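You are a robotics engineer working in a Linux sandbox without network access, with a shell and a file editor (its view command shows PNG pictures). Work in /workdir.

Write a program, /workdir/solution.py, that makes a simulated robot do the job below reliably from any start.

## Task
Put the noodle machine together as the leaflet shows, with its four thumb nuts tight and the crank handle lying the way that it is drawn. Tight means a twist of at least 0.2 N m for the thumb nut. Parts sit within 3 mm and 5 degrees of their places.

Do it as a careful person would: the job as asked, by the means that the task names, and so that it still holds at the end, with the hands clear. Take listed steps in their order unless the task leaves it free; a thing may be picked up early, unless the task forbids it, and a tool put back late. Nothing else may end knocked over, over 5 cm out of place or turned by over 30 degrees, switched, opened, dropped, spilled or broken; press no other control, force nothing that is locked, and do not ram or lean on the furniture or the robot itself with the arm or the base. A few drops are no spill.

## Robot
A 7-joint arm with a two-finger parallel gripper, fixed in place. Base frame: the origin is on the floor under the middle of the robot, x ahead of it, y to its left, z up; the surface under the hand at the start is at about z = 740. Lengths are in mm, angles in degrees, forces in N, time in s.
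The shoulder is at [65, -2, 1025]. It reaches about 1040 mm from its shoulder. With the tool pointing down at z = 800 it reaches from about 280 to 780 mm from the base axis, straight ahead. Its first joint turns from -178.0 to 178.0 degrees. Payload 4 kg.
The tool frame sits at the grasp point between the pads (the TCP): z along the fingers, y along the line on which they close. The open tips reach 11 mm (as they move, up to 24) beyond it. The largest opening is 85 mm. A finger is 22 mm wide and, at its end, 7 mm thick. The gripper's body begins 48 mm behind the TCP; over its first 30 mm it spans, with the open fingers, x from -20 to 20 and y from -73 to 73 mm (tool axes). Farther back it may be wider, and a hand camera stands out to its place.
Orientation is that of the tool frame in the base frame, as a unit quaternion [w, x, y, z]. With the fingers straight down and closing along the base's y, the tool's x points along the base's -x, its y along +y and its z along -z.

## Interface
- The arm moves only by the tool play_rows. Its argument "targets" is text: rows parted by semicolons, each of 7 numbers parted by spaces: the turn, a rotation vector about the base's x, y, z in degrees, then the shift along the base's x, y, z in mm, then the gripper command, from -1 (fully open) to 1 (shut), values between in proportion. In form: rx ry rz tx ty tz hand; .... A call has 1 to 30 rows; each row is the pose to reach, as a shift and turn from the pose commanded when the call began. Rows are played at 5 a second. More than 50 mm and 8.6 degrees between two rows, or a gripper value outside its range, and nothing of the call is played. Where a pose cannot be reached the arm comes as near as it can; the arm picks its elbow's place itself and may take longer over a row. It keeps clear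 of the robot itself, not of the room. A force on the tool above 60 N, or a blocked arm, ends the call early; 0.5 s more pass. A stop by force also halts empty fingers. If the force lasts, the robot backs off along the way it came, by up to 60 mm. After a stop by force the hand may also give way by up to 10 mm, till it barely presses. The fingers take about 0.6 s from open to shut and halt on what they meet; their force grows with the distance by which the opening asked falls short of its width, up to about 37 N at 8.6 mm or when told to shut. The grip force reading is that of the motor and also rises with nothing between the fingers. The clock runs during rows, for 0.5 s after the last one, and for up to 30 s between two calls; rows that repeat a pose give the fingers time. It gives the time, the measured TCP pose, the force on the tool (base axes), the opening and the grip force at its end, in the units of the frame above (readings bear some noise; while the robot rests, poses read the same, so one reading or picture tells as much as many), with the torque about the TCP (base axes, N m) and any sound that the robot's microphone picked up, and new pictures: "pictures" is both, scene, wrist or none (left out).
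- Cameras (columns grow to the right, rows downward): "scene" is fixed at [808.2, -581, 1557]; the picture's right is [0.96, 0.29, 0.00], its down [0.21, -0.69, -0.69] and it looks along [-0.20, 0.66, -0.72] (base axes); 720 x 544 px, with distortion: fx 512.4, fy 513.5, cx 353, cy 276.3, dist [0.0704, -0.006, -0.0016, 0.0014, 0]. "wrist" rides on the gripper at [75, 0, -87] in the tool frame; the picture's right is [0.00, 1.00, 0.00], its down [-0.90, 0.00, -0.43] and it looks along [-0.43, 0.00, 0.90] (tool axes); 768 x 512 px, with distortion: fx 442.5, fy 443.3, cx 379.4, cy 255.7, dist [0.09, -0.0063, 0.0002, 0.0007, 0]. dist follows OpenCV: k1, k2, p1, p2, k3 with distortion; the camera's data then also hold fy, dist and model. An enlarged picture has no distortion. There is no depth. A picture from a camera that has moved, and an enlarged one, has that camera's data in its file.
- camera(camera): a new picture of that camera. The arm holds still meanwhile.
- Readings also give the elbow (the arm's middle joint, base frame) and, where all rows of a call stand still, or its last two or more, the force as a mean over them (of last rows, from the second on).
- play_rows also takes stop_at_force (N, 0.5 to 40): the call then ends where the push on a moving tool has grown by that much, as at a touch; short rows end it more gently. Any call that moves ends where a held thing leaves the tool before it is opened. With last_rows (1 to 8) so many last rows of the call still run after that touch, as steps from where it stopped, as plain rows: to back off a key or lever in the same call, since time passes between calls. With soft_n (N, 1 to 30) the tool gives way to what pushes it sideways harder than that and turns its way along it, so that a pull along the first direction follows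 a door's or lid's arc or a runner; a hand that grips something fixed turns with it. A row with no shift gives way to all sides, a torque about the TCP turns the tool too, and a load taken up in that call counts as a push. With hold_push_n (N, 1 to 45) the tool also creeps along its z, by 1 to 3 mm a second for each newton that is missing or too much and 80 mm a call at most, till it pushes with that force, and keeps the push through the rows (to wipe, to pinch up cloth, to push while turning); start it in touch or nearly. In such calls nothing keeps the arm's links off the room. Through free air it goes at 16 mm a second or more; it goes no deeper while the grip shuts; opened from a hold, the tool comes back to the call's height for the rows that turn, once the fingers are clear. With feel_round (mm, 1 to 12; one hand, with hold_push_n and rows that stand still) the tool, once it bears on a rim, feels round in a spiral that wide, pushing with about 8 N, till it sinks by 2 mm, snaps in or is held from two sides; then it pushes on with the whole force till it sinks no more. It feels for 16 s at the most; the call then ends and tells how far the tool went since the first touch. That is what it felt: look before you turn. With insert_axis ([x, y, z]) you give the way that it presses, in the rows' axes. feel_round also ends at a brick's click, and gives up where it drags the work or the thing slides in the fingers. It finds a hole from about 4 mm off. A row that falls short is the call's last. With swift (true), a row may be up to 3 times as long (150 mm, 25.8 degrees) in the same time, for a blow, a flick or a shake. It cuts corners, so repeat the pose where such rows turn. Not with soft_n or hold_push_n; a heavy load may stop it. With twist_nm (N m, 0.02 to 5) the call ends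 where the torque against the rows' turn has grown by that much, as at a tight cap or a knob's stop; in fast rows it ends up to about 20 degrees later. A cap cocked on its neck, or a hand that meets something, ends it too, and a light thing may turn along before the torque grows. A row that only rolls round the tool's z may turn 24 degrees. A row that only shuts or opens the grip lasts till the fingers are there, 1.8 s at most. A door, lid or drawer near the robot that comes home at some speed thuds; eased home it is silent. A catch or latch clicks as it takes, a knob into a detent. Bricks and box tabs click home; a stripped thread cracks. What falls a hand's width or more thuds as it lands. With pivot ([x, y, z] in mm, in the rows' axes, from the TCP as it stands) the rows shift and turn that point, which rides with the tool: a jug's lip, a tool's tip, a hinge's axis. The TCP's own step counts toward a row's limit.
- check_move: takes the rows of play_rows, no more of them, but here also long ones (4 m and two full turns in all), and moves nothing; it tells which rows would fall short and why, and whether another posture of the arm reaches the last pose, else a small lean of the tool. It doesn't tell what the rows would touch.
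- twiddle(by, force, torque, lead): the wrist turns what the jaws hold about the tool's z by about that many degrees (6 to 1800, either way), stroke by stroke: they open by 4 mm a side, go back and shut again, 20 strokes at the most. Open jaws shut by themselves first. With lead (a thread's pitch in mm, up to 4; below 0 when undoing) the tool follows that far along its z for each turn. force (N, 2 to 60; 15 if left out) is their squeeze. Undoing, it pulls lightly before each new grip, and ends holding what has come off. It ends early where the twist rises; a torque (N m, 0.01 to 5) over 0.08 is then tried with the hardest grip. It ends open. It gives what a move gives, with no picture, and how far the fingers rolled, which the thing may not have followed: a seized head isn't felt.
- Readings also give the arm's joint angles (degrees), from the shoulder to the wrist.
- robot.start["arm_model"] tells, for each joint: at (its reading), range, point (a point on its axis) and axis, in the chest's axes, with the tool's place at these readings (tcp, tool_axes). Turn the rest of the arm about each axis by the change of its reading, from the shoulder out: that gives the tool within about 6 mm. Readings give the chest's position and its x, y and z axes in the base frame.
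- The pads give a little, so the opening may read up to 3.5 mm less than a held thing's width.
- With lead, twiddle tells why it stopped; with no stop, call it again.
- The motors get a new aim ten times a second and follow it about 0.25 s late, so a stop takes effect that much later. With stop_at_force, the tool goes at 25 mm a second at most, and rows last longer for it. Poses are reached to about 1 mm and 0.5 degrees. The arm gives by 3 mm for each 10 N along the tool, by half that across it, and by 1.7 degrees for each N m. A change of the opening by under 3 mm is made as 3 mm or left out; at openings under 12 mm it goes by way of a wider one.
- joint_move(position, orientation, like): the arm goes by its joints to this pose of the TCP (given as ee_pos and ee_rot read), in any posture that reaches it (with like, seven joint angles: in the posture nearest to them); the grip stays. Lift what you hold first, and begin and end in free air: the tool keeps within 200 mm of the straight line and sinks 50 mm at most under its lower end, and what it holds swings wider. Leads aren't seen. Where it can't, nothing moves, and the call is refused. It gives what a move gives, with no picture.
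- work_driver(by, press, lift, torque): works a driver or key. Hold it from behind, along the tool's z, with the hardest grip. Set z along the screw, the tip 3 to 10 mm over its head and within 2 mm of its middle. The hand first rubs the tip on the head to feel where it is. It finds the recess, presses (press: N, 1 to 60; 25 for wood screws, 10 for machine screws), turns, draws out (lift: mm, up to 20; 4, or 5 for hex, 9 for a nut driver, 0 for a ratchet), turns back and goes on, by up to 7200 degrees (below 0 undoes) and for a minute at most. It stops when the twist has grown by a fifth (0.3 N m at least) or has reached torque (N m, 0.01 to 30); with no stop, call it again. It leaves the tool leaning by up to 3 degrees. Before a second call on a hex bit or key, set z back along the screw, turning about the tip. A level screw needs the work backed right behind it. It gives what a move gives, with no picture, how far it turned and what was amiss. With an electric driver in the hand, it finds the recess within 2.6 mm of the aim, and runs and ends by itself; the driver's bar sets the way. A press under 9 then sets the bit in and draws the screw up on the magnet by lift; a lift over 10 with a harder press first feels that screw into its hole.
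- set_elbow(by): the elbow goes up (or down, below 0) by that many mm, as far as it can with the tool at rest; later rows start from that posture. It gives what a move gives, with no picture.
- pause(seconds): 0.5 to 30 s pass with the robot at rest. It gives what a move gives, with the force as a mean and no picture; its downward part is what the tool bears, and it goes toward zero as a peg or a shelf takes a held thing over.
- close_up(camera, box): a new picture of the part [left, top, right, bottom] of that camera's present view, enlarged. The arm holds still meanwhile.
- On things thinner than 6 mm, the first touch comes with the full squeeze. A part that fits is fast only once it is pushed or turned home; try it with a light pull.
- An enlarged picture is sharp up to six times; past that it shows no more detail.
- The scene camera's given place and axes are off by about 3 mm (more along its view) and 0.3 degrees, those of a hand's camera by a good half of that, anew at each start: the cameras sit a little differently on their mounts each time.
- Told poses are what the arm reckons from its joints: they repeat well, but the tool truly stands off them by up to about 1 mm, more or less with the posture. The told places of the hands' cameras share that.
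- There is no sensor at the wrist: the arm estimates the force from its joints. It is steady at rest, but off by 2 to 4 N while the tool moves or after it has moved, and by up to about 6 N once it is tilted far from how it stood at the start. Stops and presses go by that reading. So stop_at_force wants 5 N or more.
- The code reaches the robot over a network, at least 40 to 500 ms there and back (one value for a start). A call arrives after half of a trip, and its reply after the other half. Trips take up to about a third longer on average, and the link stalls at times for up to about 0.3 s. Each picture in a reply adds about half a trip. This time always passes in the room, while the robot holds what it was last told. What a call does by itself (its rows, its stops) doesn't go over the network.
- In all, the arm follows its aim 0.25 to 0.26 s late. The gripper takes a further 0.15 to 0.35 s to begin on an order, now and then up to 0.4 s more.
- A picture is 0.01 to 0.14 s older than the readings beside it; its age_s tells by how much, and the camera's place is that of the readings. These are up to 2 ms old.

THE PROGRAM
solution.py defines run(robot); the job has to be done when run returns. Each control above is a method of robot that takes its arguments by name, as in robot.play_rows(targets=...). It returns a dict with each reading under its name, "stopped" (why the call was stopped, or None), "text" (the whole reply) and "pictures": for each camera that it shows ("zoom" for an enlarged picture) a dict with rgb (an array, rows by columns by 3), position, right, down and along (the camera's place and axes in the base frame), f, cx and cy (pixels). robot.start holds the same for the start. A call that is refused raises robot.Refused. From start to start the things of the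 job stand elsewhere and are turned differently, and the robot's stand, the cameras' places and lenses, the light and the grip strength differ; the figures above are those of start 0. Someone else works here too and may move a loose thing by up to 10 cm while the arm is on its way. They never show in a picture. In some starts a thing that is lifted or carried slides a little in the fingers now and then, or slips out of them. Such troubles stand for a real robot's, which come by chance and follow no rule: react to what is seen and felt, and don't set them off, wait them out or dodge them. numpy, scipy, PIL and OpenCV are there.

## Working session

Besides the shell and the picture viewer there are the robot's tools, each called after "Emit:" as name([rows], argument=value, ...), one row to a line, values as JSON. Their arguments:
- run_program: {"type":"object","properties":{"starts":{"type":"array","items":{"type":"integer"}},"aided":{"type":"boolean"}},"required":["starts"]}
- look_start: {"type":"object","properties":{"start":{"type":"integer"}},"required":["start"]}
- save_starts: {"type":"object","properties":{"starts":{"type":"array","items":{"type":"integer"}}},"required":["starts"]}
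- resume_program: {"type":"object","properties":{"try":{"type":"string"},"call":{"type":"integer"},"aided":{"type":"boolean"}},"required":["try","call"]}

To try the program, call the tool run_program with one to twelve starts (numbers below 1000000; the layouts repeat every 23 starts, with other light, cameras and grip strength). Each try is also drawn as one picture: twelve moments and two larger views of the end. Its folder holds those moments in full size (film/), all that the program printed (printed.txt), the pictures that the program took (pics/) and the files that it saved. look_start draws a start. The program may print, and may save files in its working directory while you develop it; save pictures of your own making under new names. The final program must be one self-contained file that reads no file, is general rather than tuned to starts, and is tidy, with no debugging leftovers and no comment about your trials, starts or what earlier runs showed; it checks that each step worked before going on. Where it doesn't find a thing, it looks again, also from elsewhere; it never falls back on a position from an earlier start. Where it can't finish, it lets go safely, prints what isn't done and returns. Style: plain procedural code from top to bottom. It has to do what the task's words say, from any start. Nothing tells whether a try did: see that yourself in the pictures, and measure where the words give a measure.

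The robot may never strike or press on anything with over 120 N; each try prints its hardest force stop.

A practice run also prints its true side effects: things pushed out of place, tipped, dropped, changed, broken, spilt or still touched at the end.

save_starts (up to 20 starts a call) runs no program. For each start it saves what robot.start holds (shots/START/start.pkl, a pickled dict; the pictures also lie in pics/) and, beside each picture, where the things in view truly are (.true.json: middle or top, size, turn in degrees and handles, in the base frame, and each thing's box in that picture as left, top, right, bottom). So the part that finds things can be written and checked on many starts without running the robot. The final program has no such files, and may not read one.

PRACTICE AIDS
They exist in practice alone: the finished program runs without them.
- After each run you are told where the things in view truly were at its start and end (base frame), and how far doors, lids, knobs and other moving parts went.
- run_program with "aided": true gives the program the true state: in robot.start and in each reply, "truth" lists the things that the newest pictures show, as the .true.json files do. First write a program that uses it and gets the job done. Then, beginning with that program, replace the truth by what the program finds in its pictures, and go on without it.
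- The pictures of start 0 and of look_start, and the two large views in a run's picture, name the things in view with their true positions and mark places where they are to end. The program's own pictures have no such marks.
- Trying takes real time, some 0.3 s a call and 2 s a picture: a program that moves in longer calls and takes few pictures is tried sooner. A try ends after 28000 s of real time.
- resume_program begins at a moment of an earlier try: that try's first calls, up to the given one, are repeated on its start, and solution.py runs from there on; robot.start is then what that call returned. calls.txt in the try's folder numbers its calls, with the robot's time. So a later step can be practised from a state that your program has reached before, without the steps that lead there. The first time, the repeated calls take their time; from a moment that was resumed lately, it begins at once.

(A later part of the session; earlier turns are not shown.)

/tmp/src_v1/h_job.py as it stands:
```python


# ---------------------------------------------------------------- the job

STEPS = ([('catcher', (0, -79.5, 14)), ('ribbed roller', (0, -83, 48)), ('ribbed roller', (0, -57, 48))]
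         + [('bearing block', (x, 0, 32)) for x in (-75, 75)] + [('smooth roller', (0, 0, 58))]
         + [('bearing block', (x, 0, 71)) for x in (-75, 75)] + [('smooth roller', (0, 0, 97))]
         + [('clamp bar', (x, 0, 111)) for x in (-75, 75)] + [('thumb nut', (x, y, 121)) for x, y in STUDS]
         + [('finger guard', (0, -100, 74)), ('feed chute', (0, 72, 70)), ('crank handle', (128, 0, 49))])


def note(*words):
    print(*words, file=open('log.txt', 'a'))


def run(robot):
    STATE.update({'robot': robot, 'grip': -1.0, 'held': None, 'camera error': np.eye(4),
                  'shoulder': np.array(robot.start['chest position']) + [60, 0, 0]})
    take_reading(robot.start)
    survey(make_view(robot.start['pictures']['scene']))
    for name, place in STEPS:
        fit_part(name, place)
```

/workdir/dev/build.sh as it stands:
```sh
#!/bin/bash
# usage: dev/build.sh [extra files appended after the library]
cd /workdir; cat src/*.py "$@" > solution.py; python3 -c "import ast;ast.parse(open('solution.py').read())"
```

```bash
cd /workdir; export OMP_NUM_THREADS=1 OPENBLAS_NUM_THREADS=1; dev/build.sh; (timeout 560 python3 dev/mock.py 21 0 drop:6:90:0 > /tmp/m21.txt 2>&1 ) & (timeout 560 python3 dev/mock.py 16 0 drop:2:0:0 move:9:60:40:30 > /tmp/m16.txt 2>&1); wait; head -8 /tmp/m16.txt; grep -A60 -m1 STEP /tmp/mock16/log.txt | grep -v '  look ' | cut -c1-230 | head -50; echo; head -5 /tmp/m21.txt; grep -B8 -A70 -m1 SLIPPED /tmp/mock21/log.txt | grep -E 'STEP|TROUBLE|SLIP|fallen|low route|drive|sight|gripped' | cut -c1-230 | head -30
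```

```text
   mock: ['drop', '2', '0', '0']
catcher: the catcher slipped out of the fingers
   mock: contact ['crank handle'] UNGUARDED [763. 140. 787.]
catcher: the arm was stopped on its way
   mock: contact ['crank handle'] UNGUARDED [763. 140. 786.]
catcher: the arm was stopped on its way
   mock: contact ['crank handle'] UNGUARDED [763. 140. 787.]
catcher: the arm was stopped on its way
STEP catcher (0, -79.5, 14) staging True cost 4.8 drop 0 opening 24 width 4.8 lean 8 [782. 101. 740.] [0. 0. 1.] -> [0. 0. 1.] t=48
  rival [ 0.1 -0.1  0.2] [-0.  0.  1.] 0.68
  sight catcher [ 0.1  0.   0.1  0.   0.  -0. ] 0.68
  closed 4.820000000000004 0 [-0.  0. -0. -0.  0. -0.] [0, 0, 0] t=58.0
  gripped [ 0. -0.  0.  0. -0. -0.] 0.71
  marks 425 of 499
  low route: 6 steps, rise 0, heights [55, 55]
  load [(array([ 0.,  0.,  0.,  0.,  0., -0.]), 0.88), (array([ 0.,  0.,  0.,  0.,  0., -0.]), 0.88)]
  set down None [-0. -0. -2.]
STEP catcher (0, -79.5, 14) staging False cost 2.0 drop 0 opening 59 width 39.4 lean 16 [736. 128. 740.] [0. 0. 1.] -> [ 0. -0.  1.] t=64
  rival [-0.1 -0.1  0. ] [0. 0. 1.] 0.68
  sight catcher [-0.1 -0.1  0.   0.  -0.   0. ] 0.68
  closed 39.915000000000006 0 [-0. -0. -0. -0.  0. -0.] [0, 0, 0] t=70.0
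  gripped [ 0. -0.  0.  0.  0. -0.] 0.46
  marks 179 of 285
  low route: 29 steps, rise 0, heights [56, 63, 65, 67, 68, 86, 161, 186, 186, 186]
  drive the held thing left the tool [368.5  87.3] [ 14.  61.   0.  50.  10.  63. -59.]
  SLIPPED 0.0 39.915000000000006 [740. 121. 805.] t=72.0 False
TROUBLE Trouble('the catcher slipped out of the fingers') t=72 
  review frame [-0.1  0.1  0.  -0.   0.   0. ] 0.6
  fallen catcher [(0.69, 729, 153, 758, 1.0, 'table'), (0.28, 742, 122, 758, 1.0, 'table'), (0.2, 863, 198, 758, 1.0, 'table'), (0.18, 836, 215, 758, 1.0, 'table')]
  review feed chute [ 0.1  0.3  0.2 -0.   0.   0. ] 0.61
  review crank handle [-0.   0.1  0.  -0.  -0.  -0.1] 0.64
  review clamp bar [ 0.  0.  0. -0.  0.  0.] 0.67
  review clamp bar [-0.2 -0.   0.1  0.  -0.   0.1] 0.7
  review bearing block [-0.1 -0.  -0.   0.  -0.  -0.2] 0.5
  review bearing block [ 0.2 -0.   0.  -0.   0.  -0.1] 0.56
  review thumb nut [-0.  -0.   0.   0.   0.  -0.2] 0.64
STEP catcher (0, -79.5, 14) staging False cost 1.8 drop 0 opening 59 width 39.4 lean 16 [729. 153. 740.] [ 0. -0.  1.] -> [-0. -0.  1.] t=79
  rival [ 0. -0.  0.] [0. 0. 1.] 0.63
  sight catcher [ 0.  -0.   0.   0.  -0.   0.1] 0.64
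  closed 39.915000000000006 0 [ 0.  0.  0.  0. -0.  0.] [0, 0, 0] t=86.0
  gripped [ 0.1 -0.   0.  -0.   0.   0. ] 0.47
  marks 176 of 284
  low route: 25 steps, rise 0, heights [77, 70, 70, 76, 137, 137, 137, 139, 185]
  drive force [366.6  67.2] [ 15.  61.   0.  57.  12.  49. -44.]
TROUBLE Trouble('the arm was stopped on its way') t=88 
  low route: 9 steps, rise 0, heights [77, 68, 59]
  drive force [31.3 71.2] [ 15.  61.   0.  57.  12.  49. -44.]
TROUBLE Trouble('the arm was stopped on its way') t=89 
  low route: 47 steps, rise 0, heights [70, 70, 91, 92, 92, 92, 92, 92, 67, 92, 96, 96, 91, 91, 86, 66]
  drive force [560.1  71.2] [ 15.  61.   0.  57.  12.  49. -44.]
TROUBLE Trouble('the arm was stopped on its way') t=90 
  low route: 25 steps, rise 0, heights [77, 70, 91, 92, 92, 92, 92, 92, 53]
  drive force [404.2  71.2] [ 15.  61.   0.  57.  12.  49. -44.]
TROUBLE Trouble('the arm was stopped on its way') t=91 
  low route: 9 steps, rise 0, heights [77, 68, 59]
  drive force [31.3 71.2] [ 15.  61.   0.  57.  12.  49. -44.]
TROUBLE Trouble('the arm was stopped on its way') t=92 
  low route: 48 steps, rise 0, heights [77, 92, 92, 92, 92, 92, 92, 92, 67, 92, 97, 97, 97, 87, 84, 53]

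   mock: ['drop', '6', '90', '0']
bearing block: the bearing block slipped out of the fingers
   mock: contact ['thumb nut'] UNGUARDED [485. 152. 771.]
bearing block: the arm was stopped on its way
   mock: contact ['thumb nut'] UNGUARDED [485. 152. 770.]
  sight bearing block [-0.1 -0.1  0.   0.  -0.   0.1] 0.54
  gripped [-0.  -0.1  0.  -0.  -0.  -0.4] 0.46
  low route: 28 steps, rise 0, heights [66, 66, 66, 80, 110, 110, 84, 98, 173, 198]
  drive the held thing left the tool [265.3  64.7] [ 18.  39.   0. 101.  -0.  41.  15.]
  SLIPPED 0.0 21.6075 [504. 144. 806.] t=137.0 False
TROUBLE Trouble('the bearing block slipped out of the fingers') t=137 
  fallen bearing block [(0.67, 475, 159, 751, -0.0, 'table'), (0.44, 475, 159, 751, 0.0, 'table')]
STEP bearing block (75, 0, 32) staging False cost 6.2 drop 15 opening 41 width 21.6 lean 0 [701.  76. 740.] [-0.  0.  1.] -> [ 0. -0.  1.] t=144
  sight bearing block [-0.1 -0.1  0.   0.  -0.   0.1] 0.54
  gripped [ 0.  0.  0. -0. -0.  0.] 0.49
  low route: 19 steps, rise 0, heights [66, 66, 91, 126, 126, 198, 199]
STEP smooth roller (0, 0, 58) staging False cost 0.0 drop 0 opening 57 width 37.7 lean 0 [320. 313. 764.] [-0. -0.  1.] -> [ 0. -0.  1.] t=159
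  sight smooth roller [-0.1 -0.1 -0.   0.  -0.  -0. ] 0.67
  gripped [ 0.  -0.1 -0.   0.   0.  -0. ] 0.61
  low route: 19 steps, rise 0, heights [174, 174, 174, 174, 174, 174, 174]
STEP bearing block (-75, 0, 71) staging False cost 0.0 drop 0 opening 41 width 21.6 lean 0 [673. -38. 740.] [0. 0. 1.] -> [ 0. -0.  1.] t=174
  sight bearing block [-0.  -0.1  0.   0.   0.   0. ] 0.57
  gripped [-0.  0.  0. -0.  0.  0.] 0.5
  low route: 20 steps, rise 0, heights [52, 52, 52, 52, 60, 135, 185]
STEP bearing block (75, 0, 71) staging True cost 6.9 drop 0 opening 54 width 34.0 lean 53 [491. 148. 751.] [-1.  0. -0.] -> [-1.  0.  0.] t=189
```

```bash
cd /workdir && ls && cat dev/final.py && cat dev/header.txt && ls runs | tail -20
```

```text
dev
pics
runs
shots
solution.py
src
start0
"""Builds the final solution.py from src/ without the logging lines, and lists unused names."""
import ast, glob, re
text = open('/workdir/dev/header.txt').read()
for path in sorted(glob.glob('/workdir/src/*.py')):
    if 'z_dev' not in path:
        text += ''.join(l for l in open(path) if not re.match(r'\s*(note|note_truth|checkpoint)\(', l))
import sys; sys.path.insert(0, '/workdir/dev')
from wrap import wrap_text
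text = wrap_text(text)
tree = ast.parse(text)
open('/workdir/solution.py', 'w').write(text)
loads = {n.id for n in ast.walk(tree) if isinstance(n, ast.Name) and isinstance(n.ctx, ast.Load)}
for node in tree.body:
    names = ([node.name] if isinstance(node, (ast.FunctionDef, ast.ClassDef)) else
             [a.asname or a.name for a in node.names] if isinstance(node, (ast.Import, ast.ImportFrom)) else
             [n.id for t in getattr(node, 'targets', []) for n in ast.walk(t) if isinstance(n, ast.Name)])
    for name in names:
        if name not in loads and name != 'run':
            print('unused global', name)
    if isinstance(node, ast.FunctionDef):
        used = {n.id for n in ast.walk(node) if isinstance(n, ast.Name) and isinstance(n.ctx, ast.Load)}
        stored = {n.id for n in ast.walk(node) if isinstance(n, ast.Name) and isinstance(n.ctx, ast.Store)} | {a.arg for a in ast.walk(node) if isinstance(a, ast.arg)}
        for name in stored - used - {'_'}:
            print('unused local', node.name, name)
import builtins
defined = {n.id for n in ast.walk(tree) if isinstance(n, ast.Name) and isinstance(n.ctx, ast.Store)} | {a.arg for a in ast.walk(tree) if isinstance(a, ast.arg)} | set(dir(builtins))
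defined |= {n.name for n in ast.walk(tree) if isinstance(n, (ast.FunctionDef, ast.ClassDef, ast.ExceptHandler))} | {a.asname or a.name for n in ast.walk(tree) if isinstance(n, (ast.Import, ast.ImportFrom)) for a in n.names}
print('undefined', loads - defined)
lines = text.split('\n')
print(len(lines), 'lines; longest', max(map(len, lines)), '; over 130:', sum(len(l) > 130 for l in lines), '; over 120:', sum(len(l) > 120 for l in lines))
"""Puts the noodle machine together in the order of its leaflet.

The wrist camera finds each part by laying the edges of its shape on the edges in the pictures. A grasp is chosen with
which the arm can bring the part to its place, if need be by way of a free spot on the table. The part is lined up by
sight, set in by feel and looked at again; after any trouble the table is looked over anew. Lengths are in mm, angles in
degrees, and poses are 4 x 4 matrices in the base frame.
"""
025_start63
025_start64
025_start65
025_start66
025_start83
026_start50
027_start50
028_start50
029_start100
029_start102
029_start103
029_start104
029_start105
029_start106
029_start108
029_start113
029_start114
029_start93
029_start96
029_start99
```

```bash
cd /workdir && wc -l src/* && cat src/h_job.py
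```

```text
   218 src/a_geometry.py
   131 src/b_parts.py
   168 src/c_vision.py
   153 src/c_wsearch.py
   157 src/d_arm.py
   388 src/e_plan.py
   410 src/f_survey.py
   380 src/g_handle.py
    59 src/h_job.py
    20 src/z_dev.py
  2084 total


# ---------------------------------------------------------------- the job


def get_acquainted(scene):
    """Survey the table; after trouble, begin anew."""
    for _ in range(3):
        try:
            survey(scene)
            return True
        except Exception as trouble:
            print('survey: %s' % trouble)
            note('TROUBLE', repr(trouble), 't=%.0f' % STATE['reply']['time'], '' if isinstance(trouble, Trouble) else __import__('traceback').format_exc())
    return False


def do_step(name, place):
    """Go on until the place is filled; after each trouble, first see how things stand."""
    unsettled = False
    for _ in range(20):
        try:
            if unsettled:
                recover()
                unsettled = False
            make_room()
            fit_part(name, place)
            if filled(place):
                return True
        except Exception as trouble:
            print('%s: %s' % (name, trouble))
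            note('TROUBLE', repr(trouble), 't=%.0f' % STATE['reply']['time'], '' if isinstance(trouble, Trouble) else __import__('traceback').format_exc())
            unsettled = True
    return False


def stand_clear():
    """Set down whatever is still in the fingers, and take the hand away."""
    if STATE['held'] is not None:
        try:
            put_aside()
        except Exception:
            follow([shifted(STATE['tool'], [0, 0, TABLE - STATE['tool'][2, 3]])], 5.0, stop_at_force=7.0)
            set_opening(release_width(STATE['width']))
            STATE['held'] = None
    raise_hand(80)


def run(robot):
    STATE.update(robot=robot, grip=-1.0, held=None, shoulder=np.array(robot.start['chest position']) + [60, 0, 0])
    take_reading(robot.start)
    steps = list(STEPS)
    if get_acquainted(make_view(robot.start['pictures']['scene'])):
        checkpoint(0)
        while steps and do_step(*steps[0]):
            steps.pop(0)
            checkpoint(len(STEPS) - len(steps))
    stand_clear()
    print('Not done: ' + ', '.join(name for name, _ in steps) if steps else 'The noodle machine is put together.')
```

```bash
cd /workdir && export OMP_NUM_THREADS=1 OPENBLAS_NUM_THREADS=1 && python3 dev/final.py && (timeout 560 python3 dev/mock.py 21 0 > /tmp/m21.txt 2>&1 & timeout 560 python3 dev/mock.py 16 0 > /tmp/m16.txt 2>&1; wait); tail -8 /tmp/m21.txt; tail -8 /tmp/m16.txt
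```

```text
undefined set()
2074 lines; longest 120 ; over 130: 0 ; over 120: 0
The noodle machine is put together.
mock 21 placed 18 of 18 191s
   mock: contact ['smooth roller'] guarded [570. 378. 846.]
The noodle machine is put together.
mock 16 placed 18 of 18 179s
```

```bash
cd /workdir && sed -n 1,520p solution.py
```

```text
"""Puts the noodle machine together in the order of its leaflet.

The wrist camera finds each part by laying the edges of its shape on the edges in the pictures. A grasp is chosen with
which the arm can bring the part to its place, if need be by way of a free spot on the table. The part is lined up by
sight, set in by feel and looked at again; after any trouble the table is looked over anew. Lengths are in mm, angles in
degrees, and poses are 4 x 4 matrices in the base frame.
"""
import itertools
import re

import cv2
import numpy as np
from scipy import fft
from scipy.optimize import least_squares
from scipy.sparse import csr_matrix
from scipy.sparse.csgraph import dijkstra
from scipy.spatial import ConvexHull
from scipy.spatial.transform import Rotation

# ---------------------------------------------------------------- poses and solids


def turn(vector):
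    """Rotation matrix of a rotation vector in degrees."""
    return cv2.Rodrigues(np.radians(np.asarray(vector, float)))[0]


def turn_of(matrix):
    return Rotation.from_matrix(matrix[:3, :3]).as_rotvec(degrees=True)


def pose(x=0.0, y=0.0, z=0.0, yaw=0.0, pitch=0.0, roll=0.0):
    T = np.eye(4)
    T[:3, :3] = turn([0, 0, yaw]) @ turn([0, pitch, 0]) @ turn([roll, 0, 0])
    T[:3, 3] = x, y, z
    return T


def inverse(T):
    return np.linalg.inv(T)


def apply(T, points):
    return np.asarray(points, float) @ T[:3, :3].T + T[:3, 3]


def shifted(T, vector):
    out = T.copy()
    out[:3, 3] += vector
    return out


def nudge(step):
    """Pose of a small step: three shifts and a rotation vector."""
    T = np.eye(4)
    T[:3, :3] = turn(step[3:])
    T[:3, 3] = step[:3]
    return T


def step_of(T):
    return np.r_[T[:3, 3], turn_of(T)]


def heading(T, axis=0):
    return np.degrees(np.arctan2(T[1, axis], T[0, axis]))


def wrap(angle, period=360.0):
    return (angle + period / 2) % period - period / 2


def box(x0, x1, y0, y1, z0, z1):
    return np.array(list(itertools.product((x0, x1), (y0, y1), (z0, z1))), float)


def slab(x0, x1, outline):
    """A convex (y, z) outline drawn out along x."""
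    return np.array([(x, y, z) for x in (x0, x1) for y, z in outline], float)


def lathe(profile, x=0.0, y=0.0, sides=32):
    """A convex (radius, z) profile turned about an upright axis."""
    angles = np.arange(sides) * 2 * np.pi / sides
    grow = 1 / np.cos(np.pi / sides) ** 0.75
    return np.array([(x + grow * r * np.cos(a), y + grow * r * np.sin(a), z) for r, z in profile for a in angles])


def along_x(points, y=0.0, z=0.0):
    return points[:, [2, 0, 1]] + [0, y, z]


def mirrored(solids, axis):
    flip = np.ones(3)
    flip[axis] = -1
    return solids + [s * flip for s in solids]


def depth_in(shape, points):
    """How far each point lies inside the shape; below zero it is outside."""
    height = points @ shape['planes'][:, :3].T + shape['planes'][:, 3]
    return -np.maximum.reduceat(height, shape['first'], axis=1).min(axis=1)


def hull_shape(solids):
    planes = []
    for solid in solids:
        equations = ConvexHull(solid).equations
        planes.append(equations[np.unique(equations.round(3) + 0.0, axis=0, return_index=True)[1]])
    corners = np.vstack(solids)
    middle = (corners.min(0) + corners.max(0)) / 2
    return {'solids': solids, 'planes': np.vstack(planes), 'first': np.cumsum([0] + [len(p) for p in planes[:-1]]),
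            'low': corners.min(0), 'high': corners.max(0), 'middle': middle,
            'radius': np.linalg.norm(corners - middle, axis=1).max()}


def make_shape(solids, marks=(), spacing=2.0):
    """A union of convex solids, with points along its edges and along the closed lines marked on it."""
    shape = hull_shape(solids)
    lines, offset = [], 0
    for solid in solids:
        hull = ConvexHull(solid)
        for i, (corners, others) in enumerate(zip(hull.simplices, hull.neighbors)):
            for k, j in enumerate(others):
                n1, n2 = hull.equations[i, :3], hull.equations[j, :3]
                if j > i and n1 @ n2 < 0.9999:
                    lines.append((*(np.delete(corners, k) + offset), n1, n2, 0 if n1 @ n2 > 0.96 else 1))
        offset += len(solid)
    for mark in marks:
        lines += [(offset + k, offset + (k + 1) % len(mark), np.zeros(3), np.zeros(3), 2) for k in range(len(mark))]
        offset += len(mark)
    corners = np.vstack(list(solids) + list(marks))
    rows = []
    for a, b, n1, n2, kind in lines:
        length = np.linalg.norm(corners[b] - corners[a])
        count = max(1, int(round(length / spacing)))
        rows += [(a, b, (k + 0.5) / count, *n1, *n2, kind, length / count) for k in range(count)]
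    rows = np.array(rows)
    a, b = corners[rows[:, 0].astype(int)], corners[rows[:, 1].astype(int)]
    points = a + rows[:, 2:3] * (b - a)
    tangent = (b - a) / np.linalg.norm(b - a, axis=1)[:, None]
    side = np.cross(tangent, rows[:, 3:6])
    buried = sum(depth_in(shape, points + 0.2 * (np.cos(t) * rows[:, 3:6] + np.sin(t) * side)) > 0
                 for t in np.radians(np.arange(5, 360, 10)))
    kind = rows[:, 9]
    keep = (kind == 2) | (kind == 0) & (buried <= 18) | (kind == 1) & (abs(buried - 18) > 0) & (buried < 34)
    shape.update(points=points[keep], tangent=tangent[keep], n1=rows[keep, 3:6], n2=rows[keep, 6:9],
                 sharp=kind[keep] > 0, length=rows[keep, 10])
    return shape


def blocked(shape, T, points, eye):
    """Which points the shape, standing at T, hides from the eye."""
    back = inverse(T)
    points, eye = apply(back, points), apply(back, eye)
    rays = eye - points
    reach = np.linalg.norm(rays, axis=1)
    rays /= reach[:, None]
    near = np.linalg.norm(np.cross(shape['middle'] - points, rays), axis=1) < shape['radius']
    out = np.zeros(len(points), bool)
    if near.any():
        planes = shape['planes'].astype(np.float32)
        height = points[near].astype(np.float32) @ planes[:, :3].T + planes[:, 3] + 0.08
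        slope = rays[near].astype(np.float32) @ planes[:, :3].T
        slope[slope == 0] = 1e-9
        cross = -height / slope
        enter = np.maximum.reduceat(np.where(slope < 0, cross, 0), shape['first'], axis=1)
        leave = np.minimum.reduceat(np.where(slope > 0, cross, np.inf), shape['first'], axis=1)
        out[near] = ((leave > np.maximum(enter, 0) + 0.05) & (enter < reach[near, None])).any(axis=1)
    return out


def skin(solid, spacing):
    """Points spread over the surface of a convex solid."""
    points = []
    for a, b, c in solid[ConvexHull(solid).simplices]:
        count = int(max(np.linalg.norm(b - a), np.linalg.norm(c - a), np.linalg.norm(c - b)) / spacing) + 1
        u, v = np.mgrid[:count + 1, :count + 1].reshape(2, -1, 1) / count
        points.append((a + u * (b - a) + v * (c - a))[(u + v)[:, 0] < 1.0001])
    points = np.vstack([solid] + points)
    return np.vstack([solid, points[np.unique(np.floor(points / spacing), axis=0, return_index=True)[1]]])


def skin_of(shape):
    if 'skin' not in shape:
        shape['skin'] = np.vstack([skin(solid, 5) for solid in shape['solids']])
    return shape['skin']


def clearance(points, things, enough=25.0):
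    """The least distance from the points to the things, up to enough."""
    least = enough
    for shape, T in things:
        local = apply(inverse(T), points)
        local = local[((local > shape['low'] - least) & (local < shape['high'] + least)).all(1)]
        if len(local):
            least = min(least, -depth_in(shape, local).max())
    return least


def relief(things, grid, floor):
    """How high the things stand over each (x, y) of a grid."""
    heights = np.full(grid.shape[:2], floor, np.float32)
    for shape, T in things:
        corners = apply(T, np.vstack(shape['solids']))[:, :2]
        near = ((grid >= corners.min(0)) & (grid <= corners.max(0))).all(-1)
        planes = shape['planes'] @ inverse(T)
        slope = np.where(abs(planes[:, 2]) < 1e-9, 1e-9, planes[:, 2])
        cross = -(grid[near] @ planes[:, :2].T + planes[:, 3]) / slope
        top = np.minimum.reduceat(np.where(slope > 0, cross, np.inf), shape['first'], axis=1)
        bottom = np.maximum.reduceat(np.where(slope < 0, cross, -np.inf), shape['first'], axis=1)
        heights[near] = np.maximum(heights[near], np.where(top > bottom, top, floor).max(1, initial=floor))
    return heights


def resting_height(heights, points, cell, margin, stride):
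    """At what height the points, lowered as one, meet the relief; for every stride-th cell but those of the margin."""
    order = np.argsort(points[:, 2])
    cells, first = np.unique(np.rint(points[order, :2] / cell).astype(int), axis=0, return_index=True)
    rows, columns = heights.shape
    out = np.full(heights[margin:-margin:stride, margin:-margin:stride].shape, -np.inf, np.float32)
    for (x, y), z in zip(cells, points[order[first], 2]):
        under = heights[margin + y:rows - margin + y:stride, margin + x:columns - margin + x:stride]
        np.maximum(out, under - z, out=out)
    return out


# ---------------------------------------------------------------- the parts, each standing on z = 0

TABLE = 740.0
STUDS = [(x, y) for x in (-75, 75) for y in (-24.5, 24.5)]
SOCKET = (128, 0, 58)
SOCKET_END = np.array([0, 0, 9.0])
CRADLE_NOTCHES = [('smooth roller', -92.9, 23.8), ('smooth roller', -22.9, 23.8),
                  ('ribbed roller', 40.9, 21.8), ('ribbed roller', 96.9, 21.8)]
# The leaflet's steps: each part with its place in the frame's axes.
STEPS = ([('catcher', (0, -79.5, 14)), ('ribbed roller', (0, -83, 48)), ('ribbed roller', (0, -57, 48))]
         + [('bearing block', (x, 0, 32)) for x in (-75, 75)] + [('smooth roller', (0, 0, 58))]
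         + [('bearing block', (x, 0, 71)) for x in (-75, 75)] + [('smooth roller', (0, 0, 97))]
         + [('clamp bar', (x, 0, 111)) for x in (-75, 75)] + [('thumb nut', (x, y, 121)) for x, y in STUDS]
         + [('finger guard', (0, -100, 74)), ('feed chute', (0, 72, 70)), ('crank handle', (128, 0, 49))])
PARTS = {name for name, _ in STEPS}


def ring(radius, x, y, z):
    return lathe([(radius, z)], x, y, 20)


def frame_shape():
    """The origin lies under the smooth rollers, x runs along them to the gearbox, y to the chute."""
    wall = [box(69, 81, -112, 105, 14, 32), box(69, 81, -112, -12.5, 32, 44), box(69, 81, 12.5, 105, 32, 70),
            slab(69, 81, [(-112, 44), (-87.4, 44), (-87.4, 70), (-89.1, 74), (-112, 74)]),
            slab(69, 81, [(-78.6, 44), (-61.4, 44), (-61.4, 70), (-63.1, 74), (-76.9, 74), (-78.6, 70)]),
            slab(69, 81, [(-52.6, 44), (-12.5, 44), (-12.5, 74), (-50.9, 74), (-52.6, 70)]),
            box(69, 81, -36, -12.5, 74, 107), box(69, 81, 12.5, 36, 70, 107)]
    wall += mirrored([np.vstack([box(69, 81, 12.5, 36, 107, 107), box(70.7, 79.3, 14.2, 36, 111, 111)])[::2],
                      lathe([(3, 111), (3, 131), (2, 133)], 75, 24.5, 24)], 1)
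    wall += [lathe([(3, z), (3, z + 8), (1.3, z + 12)], 75, y, 24) for y, z in ((-100, 74), (72, 70))]
    rest = [box(-99.5, 134.5, -129.3, 107.3, 0, 13.5), box(101.3, 128, -19.8, 19.8, 13.5, 75.8),
            box(-69, 69, -127.7, -123.9, 13.5, 19), box(-69, 69, -35.1, -31.3, 13.5, 19)]
    marks = [along_x(ring(r, 0, 0, SOCKET[0] + 0.2), 0, SOCKET[2]) for r in (6.5, 10.5)]
    return make_shape(mirrored(wall, 0) + rest, marks, 3.0)


def block_shape():
    horn = slab(-10.8, 10.8, [(6.4, 20), (12, 20), (12, 39), (8.4, 39), (6.4, 35)])
    flange = np.array([(x, y, z) for y in (12, 17) for x, z in ((10.8, 0), (10.8, 39), (6.8, 39), (6.8, 3), (8.3, 0))])
    return make_shape(mirrored([horn] + mirrored([flange], 0), 1) + [box(-10.8, 10.8, -12, 12, 0, 20)], (), 1.2)


def catcher_shape():
    rims = mirrored([box(64.4, 66.9, -42.9, 42.9, 2.5, 14)], 0) + mirrored([box(-64.4, 64.4, 40.4, 42.9, 2.5, 14)], 1)
    return make_shape([box(-66.9, 66.9, -42.9, 42.9, 0, 2.5), box(-19.7, 19.7, -43, -38.3, 14, 35.6)] + rims)


def crank_shape():
    """The origin lies where the square shaft leaves the hub."""
    shaft = np.vstack([box(-23, 0.2, -3.9, 3.9, 5.1, 12.9), box(-25.5, -25.5, -2.5, 2.5, 6.5, 11.5)[:4]])
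    handle = along_x(lathe([(7, 15), (9, 19), (9, 66), (7, 70)]), -65, 9)
    hub, arm = box(0.2, 16.8, -8.75, 8.75, 0.6, 17.4), box(8.15, 14.85, -72.5, -8.75, 2.6, 15.4)
    return make_shape([shaft, hub, arm, handle], (), 1.5)


def roller_shape(*profiles):
    """The origin lies on the axis, midway between the bearings."""
    return make_shape([along_x(lathe(profile, sides=24)) for profile in profiles])


def cradle_shape():
    posts = [(-118.6, -99.5), (-86.3, -29.5), (-16.3, 36.3), (45.5, 92.4), (101.6, 118.6)]
    rail = [box(70, 79.8, -118.6, 118.6, 0, 18)] + [box(70, 79.8, a, b, 18, 26.3) for a, b in posts]
    return make_shape(mirrored(rail, 0) + [box(-70, 70, y - 6.3, y + 6.3, 0, 3.7) for y in (-58, 69)], (), 3.0)


def leaflet_shape():
    """The origin lies in the middle of the board's foot; the board leans back along y."""
    lean = pose(roll=60)
    panels = [(-201.5 + 80.7 * k, -122 + 80.7 * k, 8 + 88 * row, 94.5 + 88 * row) for k in range(5) for row in (1, 2)]
    panels += [(-201.5, -122, 8, 94.5), (-121, 39.5, 8, 94.5), (40.5, 201, 8, 94.5)]
    marks = [apply(lean, [(a, c, 0.2), (b, c, 0.2), (b, d, 0.2), (a, d, 0.2)]) for a, b, c, d in panels]
    return make_shape([slab(-210, 210, [(0, 0), (148.5, 257.2), (150, 256), (3, 0)])], marks, 10.0)


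RIBS = [[(12, side * x), (12, side * (x + 3))] for side in (-1, 1) for x in range(3, 54, 6)]
SHAPES = {
    'leaflet': leaflet_shape(),
    'frame': frame_shape(),
    'cradle': cradle_shape(),
    'catcher': catcher_shape(),
    'ribbed roller': roller_shape([(4, -85.5), (4, 85.5)], [(5, -67.8), (7, -66.2), (7, 66.2), (5, 67.8)],
                                  [(10, -53), (10, 53)], *RIBS),
    'smooth roller': roller_shape([(5.9, -89.5), (5.9, 98.1)], [(6, -63.4), (9.4, -60.6), (9.4, 60.6), (6, 63.4)],
                                  [(18.85, -53.4), (18.85, 53.4)], [(20, 88), (20, 95.6)]),
    'bearing block': block_shape(),
    'clamp bar': make_shape([box(-9.9, 9.9, -35.9, 35.9, 0, 9.9)],
                            [ring(3.75, 0, y, z) for y in (-24.5, 24.5) for z in (0, 9.9)], 1.2),
    'thumb nut': make_shape([lathe([(12.55, 3.8), (12.55, 14.9)]), lathe([(8, 0), (8, 3.8)])],
                            [ring(3.0, 0, 0, 14.9), ring(4.2, 0, 0, 0)], 1.2),
    'finger guard': make_shape([box(-83.9, 83.9, -20.9, 20.9, 0, 3.1), lathe([(7.5, 3.1), (7.5, 18)]),
                                lathe([(7.5, 18), (8.8, 19.5), (8.8, 21), (7, 23.8)])],
                               [ring(3.7, x, 0, 3.1) for x in (-75, 75)]),
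    'feed chute': make_shape([box(-84.2, 84.2, -31.8, 31.8, 0, 3)] + mirrored([box(52.2, 55.7, -31.8, 31.8, 3, 24)], 0),
                             [ring(3.7, x, 0, 3) for x in (-75, 75)]),
    'crank handle': crank_shape(),
}

TOPPLED = {'thumb nut': [pose(pitch=90), pose(pitch=180)], 'clamp bar': [pose(pitch=90)],
           'bearing block': [pose(pitch=90), pose(roll=90), pose(pitch=180)]}
RESTS = {name: [shifted(R, [0, 0, -apply(R, np.vstack(shape['solids']))[:, 2].min()])
                for R in [pose()] + TOPPLED.get(name, [])]
         for name, shape in SHAPES.items()}


# ---------------------------------------------------------------- the hand, in the tool frame

WRIST_CAMERA = pose(75, 0, -87) @ pose(pitch=-25.43) @ pose(yaw=90)
HANDS = {}


def tip_length(width):
    """How far the finger tips reach beyond the grasp point at this opening."""
    return 11 + 0.96 * (np.sqrt(57.15 ** 2 - (width / 2 - 4.9) ** 2) - 43.04)


def hand_shape(width):
    width = int(round(np.clip(width, 0, 85)))
    if width not in HANDS:
        y, z = width / 2, tip_length(width)
        pad = [box(-11, 11, y, y + 7, z - 37.5, z), box(-9, 9, y + 7, y + 13.5, z - 40, z - 4)]
        knuckle = [(y + 1, z - 38), (y + 14, z - 36), (y + 32, z - 43), (y + 34, z - 52), (y + 1, z - 52)]
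        inner = [(y, z - 43), (y + 13, z - 40), (20, -90), (7, -82)]
        outer = [(y + 20, z - 48), (y + 33, z - 48), (68, -60 - 0.45 * width), (30, -95)]
        fingers = mirrored(pad + [slab(-14, 14, knuckle), slab(-20, 20, inner), slab(-12, 12, outer)], 1)
        body = [box(-20, 20, -20, 20, -80, -50), lathe([(30, -68), (38, -85), (38, -180)], sides=12),
                apply(WRIST_CAMERA, box(-14, 14, -14, 14, -30, -2)), box(30, 79, -46, 46, -175, -120),
                box(-57, -33, -18, 18, -122, -84), lathe([(46, -180), (46, -350)], sides=12)]
        HANDS[width] = hull_shape(fingers)
        HANDS[width]['skin'] = np.vstack([skin(s, 3.5) for s in fingers + body[:1]] + [skin(s, 7) for s in body[1:5]]
                                         + [skin(body[5], 18)])
    return HANDS[width]


# ---------------------------------------------------------------- fitting shapes to pictures


def make_view(picture):
    """A picture with its camera's pose, its lens and its colour gradients."""
    T = np.eye(4)
    T[:3, :3] = Rotation.from_matrix(np.column_stack([picture[k] for k in ('right', 'down', 'along')])).as_matrix()
    T[:3, 3] = picture['position']
    smooth = cv2.GaussianBlur(picture['rgb'].astype(np.float32), (0, 0), 0.8)
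    toned = 16 * np.sqrt(smooth + 12)
    gx = cv2.Sobel(toned, cv2.CV_32F, 1, 0, scale=0.125)
    gy = cv2.Sobel(toned, cv2.CV_32F, 0, 1, scale=0.125)
    tensor = np.dstack([(gx * gx).mean(2), (gx * gy).mean(2), (gy * gy).mean(2)])
    grain = float(np.sqrt(np.percentile(tensor[..., 0] + tensor[..., 2], 30)))
    return {'told': T, 'T': T, 'rgb': smooth, 'tensor': tensor, 'grain': max(grain, 0.25), 'hand': [],
            'lens': (picture['f'], picture.get('fy', picture['f']), picture['cx'], picture['cy']),
            'dist': np.array(picture.get('dist', np.zeros(5)), float)}


def project(view, points):
    local = (points - view['T'][:3, 3]) @ view['T'][:3, :3]
    depth = np.maximum(local[..., 2], 1.0)
    x, y = np.clip(local[..., 0] / depth, -1.5, 1.5), np.clip(local[..., 1] / depth, -1.5, 1.5)
    k, (fx, fy, cx, cy) = view['dist'], view['lens']
    r2 = x * x + y * y
    gain = 1 + k[0] * r2 + k[1] * r2 * r2
    return np.stack([cx + fx * (x * gain + 2 * k[2] * x * y + k[3] * (r2 + 2 * x * x)),
                     cy + fy * (y * gain + k[2] * (r2 + 2 * y * y) + 2 * k[3] * x * y)], -1)


def on_plane(view, pixels, z):
    fx, fy, cx, cy = view['lens']
    lens = np.array([[fx, 0, cx], [0, fy, cy], [0, 0, 1]])
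    flat = cv2.undistortPoints(np.asarray(pixels, float).reshape(-1, 1, 2), lens, view['dist'])[:, 0]
    rays = np.c_[flat, np.ones(len(flat))] @ view['T'][:3, :3].T
    return view['T'][:3, 3] + rays * ((z - view['T'][2, 3]) / np.minimum(rays[:, 2], -1e-3))[:, None]


def in_picture(view, pixels, margin=4):
    rows, columns = view['rgb'].shape[:2]
    return ((pixels > margin) & (pixels < [columns - 1 - margin, rows - 1 - margin])).all(-1)


def read(image, pixels, how=cv2.INTER_LINEAR):
    pixels = pixels.astype(np.float32)
    return cv2.remap(image, pixels[..., 0], pixels[..., 1], how, borderMode=cv2.BORDER_REPLICATE)


def visible_edges(shape, T, view, others=()):
    """Indices of the shape's edge points that the view shows."""
    eye = view['T'][:3, 3]
    sight = apply(inverse(T), eye) - shape['points']
    outline = (shape['n1'] * sight).sum(1) * (shape['n2'] * sight).sum(1) < 0
    across = np.linalg.norm(np.cross(shape['tangent'], sight), axis=1) > 0.25 * np.linalg.norm(sight, axis=1)
    points = apply(T, shape['points'])
    index = np.flatnonzero((shape['sharp'] | outline) & across & in_picture(view, project(view, points)))
    for blocker, place in [(shape, T), *view['hand'], *others]:
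        index = index[~blocked(blocker, place, points[index], eye)]
    return index


def edge_profiles(shape, T, view, index, span):
    """Edge strength across each projected edge point, in steps of half a pixel."""
    points = apply(T, shape['points'][index])
    pixels = project(view, points)
    run = project(view, points + 0.1 * shape['tangent'][index] @ T[:3, :3].T) - pixels
    scale = np.linalg.norm(run, axis=1)
    run /= scale[:, None]
    normal = run[:, ::-1] * [1, -1]
    offsets = np.arange(-2 * span, 2 * span + 1) / 2
    line = pixels[:, None] + offsets[:, None] * normal[:, None]
    tensor = sum(read(view['tensor'], line + k * run[:, None], cv2.INTER_CUBIC) for k in (-1, 0, 1)) / 3
    nx, ny = normal[:, :1], normal[:, 1:]
    over = tensor[..., 0] * nx * nx + 2 * tensor[..., 1] * nx * ny + tensor[..., 2] * ny * ny
    lengthwise = tensor[..., 0] + tensor[..., 2] - over
    strength = np.sqrt(np.maximum(over, 0))
    pure = np.maximum(strength - 1.5 * np.sqrt(np.maximum(lengthwise, 0)) - view['grain'], 0)
    before, here, after = strength[:, :-2], strength[:, 1:-1], strength[:, 2:]
    peak = (here > before) & (here >= after) & in_picture(view, line[:, 1:-1], 2)
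    where = offsets[1:-1] + 0.25 * (before - after) / np.minimum(before + after - 2 * here, -1e-6) * peak
    worth = peak * pure[:, 1:-1] / (pure[:, 1:-1] + 1.0 + 2 * view['grain'])
    weight = np.minimum(1.0, 10 * scale * shape['length'][index] / 4)
    return {'points': points, 'pixels': pixels, 'normal': normal, 'where': where, 'worth': worth, 'weight': weight,
            'slack': np.clip(view['lens'][0] / np.linalg.norm(points - view['T'][:3, 3], axis=1) / 2.2, 1, 2)}


def nearest_edges(profile, width):
    """The best edge near each point: its offset in pixels and how much it counts."""
    merit = profile['worth'] * np.exp(-0.5 * (profile['where'] / (width * profile['slack'][:, None])) ** 2)
    best = merit.argmax(1)[:, None]
    return np.take_along_axis(profile['where'], best, 1)[:, 0], np.take_along_axis(merit, best, 1)[:, 0]


def sensitivity(view, profile, pivot):
    """Pixels across each edge for each mm and degree that the shape moves in the pivot's axes."""
    local = apply(inverse(pivot), profile['points'])
    moved = [project(view, apply(pivot @ nudge(0.02 * step), local)) for step in np.eye(6)]
    return np.column_stack([((m - profile['pixels']) * profile['normal']).sum(1) / 0.02 for m in moved])


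def coarse_step(shape, T, views, indices, pivot, reach):
    """The step within the given reach (mm and degrees in the pivot's axes) that lays most edges on edges."""
    free = np.flatnonzero(reach)
    slopes = [sensitivity(v, edge_profiles(shape, T, v, i, 2), pivot)[:, free] for v, i in zip(views, indices)]
    typical = np.percentile(abs(np.vstack(slopes)), 80, axis=0) * reach[free]
    pitch = max(1.2, (np.prod(2 * typical + 1) / 6000) ** (1 / len(free)))
    axes = [np.linspace(-r, r, 2 * int(np.ceil(t / pitch)) + 1) for r, t in zip(reach[free], typical)]
    grid = np.stack(np.meshgrid(*axes), -1).reshape(-1, len(free)).astype(np.float32)
    score = np.zeros(len(grid))
    for view, index, slope in zip(views, indices, slopes):
        pick = np.linspace(0, len(index) - 1, min(len(index), 500)).astype(int)
        span = int(min(90, (abs(slope) @ reach[free]).max())) + 3
        profile = edge_profiles(shape, T, view, index[pick], span)
        near = profile['worth'].astype(np.float32)
        for k in range(1, int(3 * pitch) + 1):
            fade = profile['worth'] * np.exp(-0.5 * (k / (1.5 * pitch)) ** 2)
            near[:, k:] = np.maximum(near[:, k:], fade[:, :-k])
            near[:, :-k] = np.maximum(near[:, :-k], fade[:, k:])
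        near = (near - 0.5 * near.mean(1, keepdims=True)) * profile['weight'][:, None]
        moved = np.rint(2 * grid @ slope[pick].T.astype(np.float32)).astype(int)
        column = np.clip(moved + 2 * span - 1, 0, 4 * span - 2)
        score += near[np.arange(len(pick)), column].sum(1)
    step = np.zeros(6)
    step[free] = grid[np.argmax(score * (1 - 0.03 * ((grid / reach[free]) ** 2).sum(1)))]
    return step


def refine(shape, local, views, pivot, step, spread, others):
    """Draw the shape's edges onto the nearest edges in the views, ever more narrowly."""
    stiffness = np.diag(1 / np.square(spread, dtype=float))
    for stage, width in enumerate((2.5, 1.8, 1.3, 1.0, 0.8, 0.8)):
        now = pivot @ nudge(step)
        if stage in (0, 2):
            indices = [visible_edges(shape, now @ local, view, others) for view in views]
        matrix, vector, found, total = stiffness.copy(), -stiffness @ step, 0.0, 5.0
        for view, index in zip(views, indices):
            if len(index) > 5:
                profile = edge_profiles(shape, now @ local, view, index, int(4.5 * width) + 1)
                offset, merit = nearest_edges(profile, width)
                slope = sensitivity(view, profile, now)
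                weight = merit * profile['weight'] / profile['slack'] ** 2
                matrix += slope.T @ (slope * weight[:, None])
                vector += slope.T @ (offset * weight)
                found += merit @ profile['weight']
                total += profile['weight'].sum()
        step = step + np.linalg.solve(matrix, vector)
    return pivot @ nudge(step) @ local, found / total


def fit(shape, T, views, spread, reach=None, pivot=None, others=(), margin=1.05):
    """Fit the shape's pose to the views. Returns it with the share of its edges that lie on edges.

    spread says how far each of the six motions may go, and reach how far to search, both in the pivot's axes.
    A pose that the search turns up has to beat the nearest one by the margin.
    """
    pivot = T if pivot is None else pivot
    seen = [(view, visible_edges(shape, T, view, others)) for view in views]
    views, indices = [v for v, i in seen if len(i) > 5], [i for v, i in seen if len(i) > 5]
```

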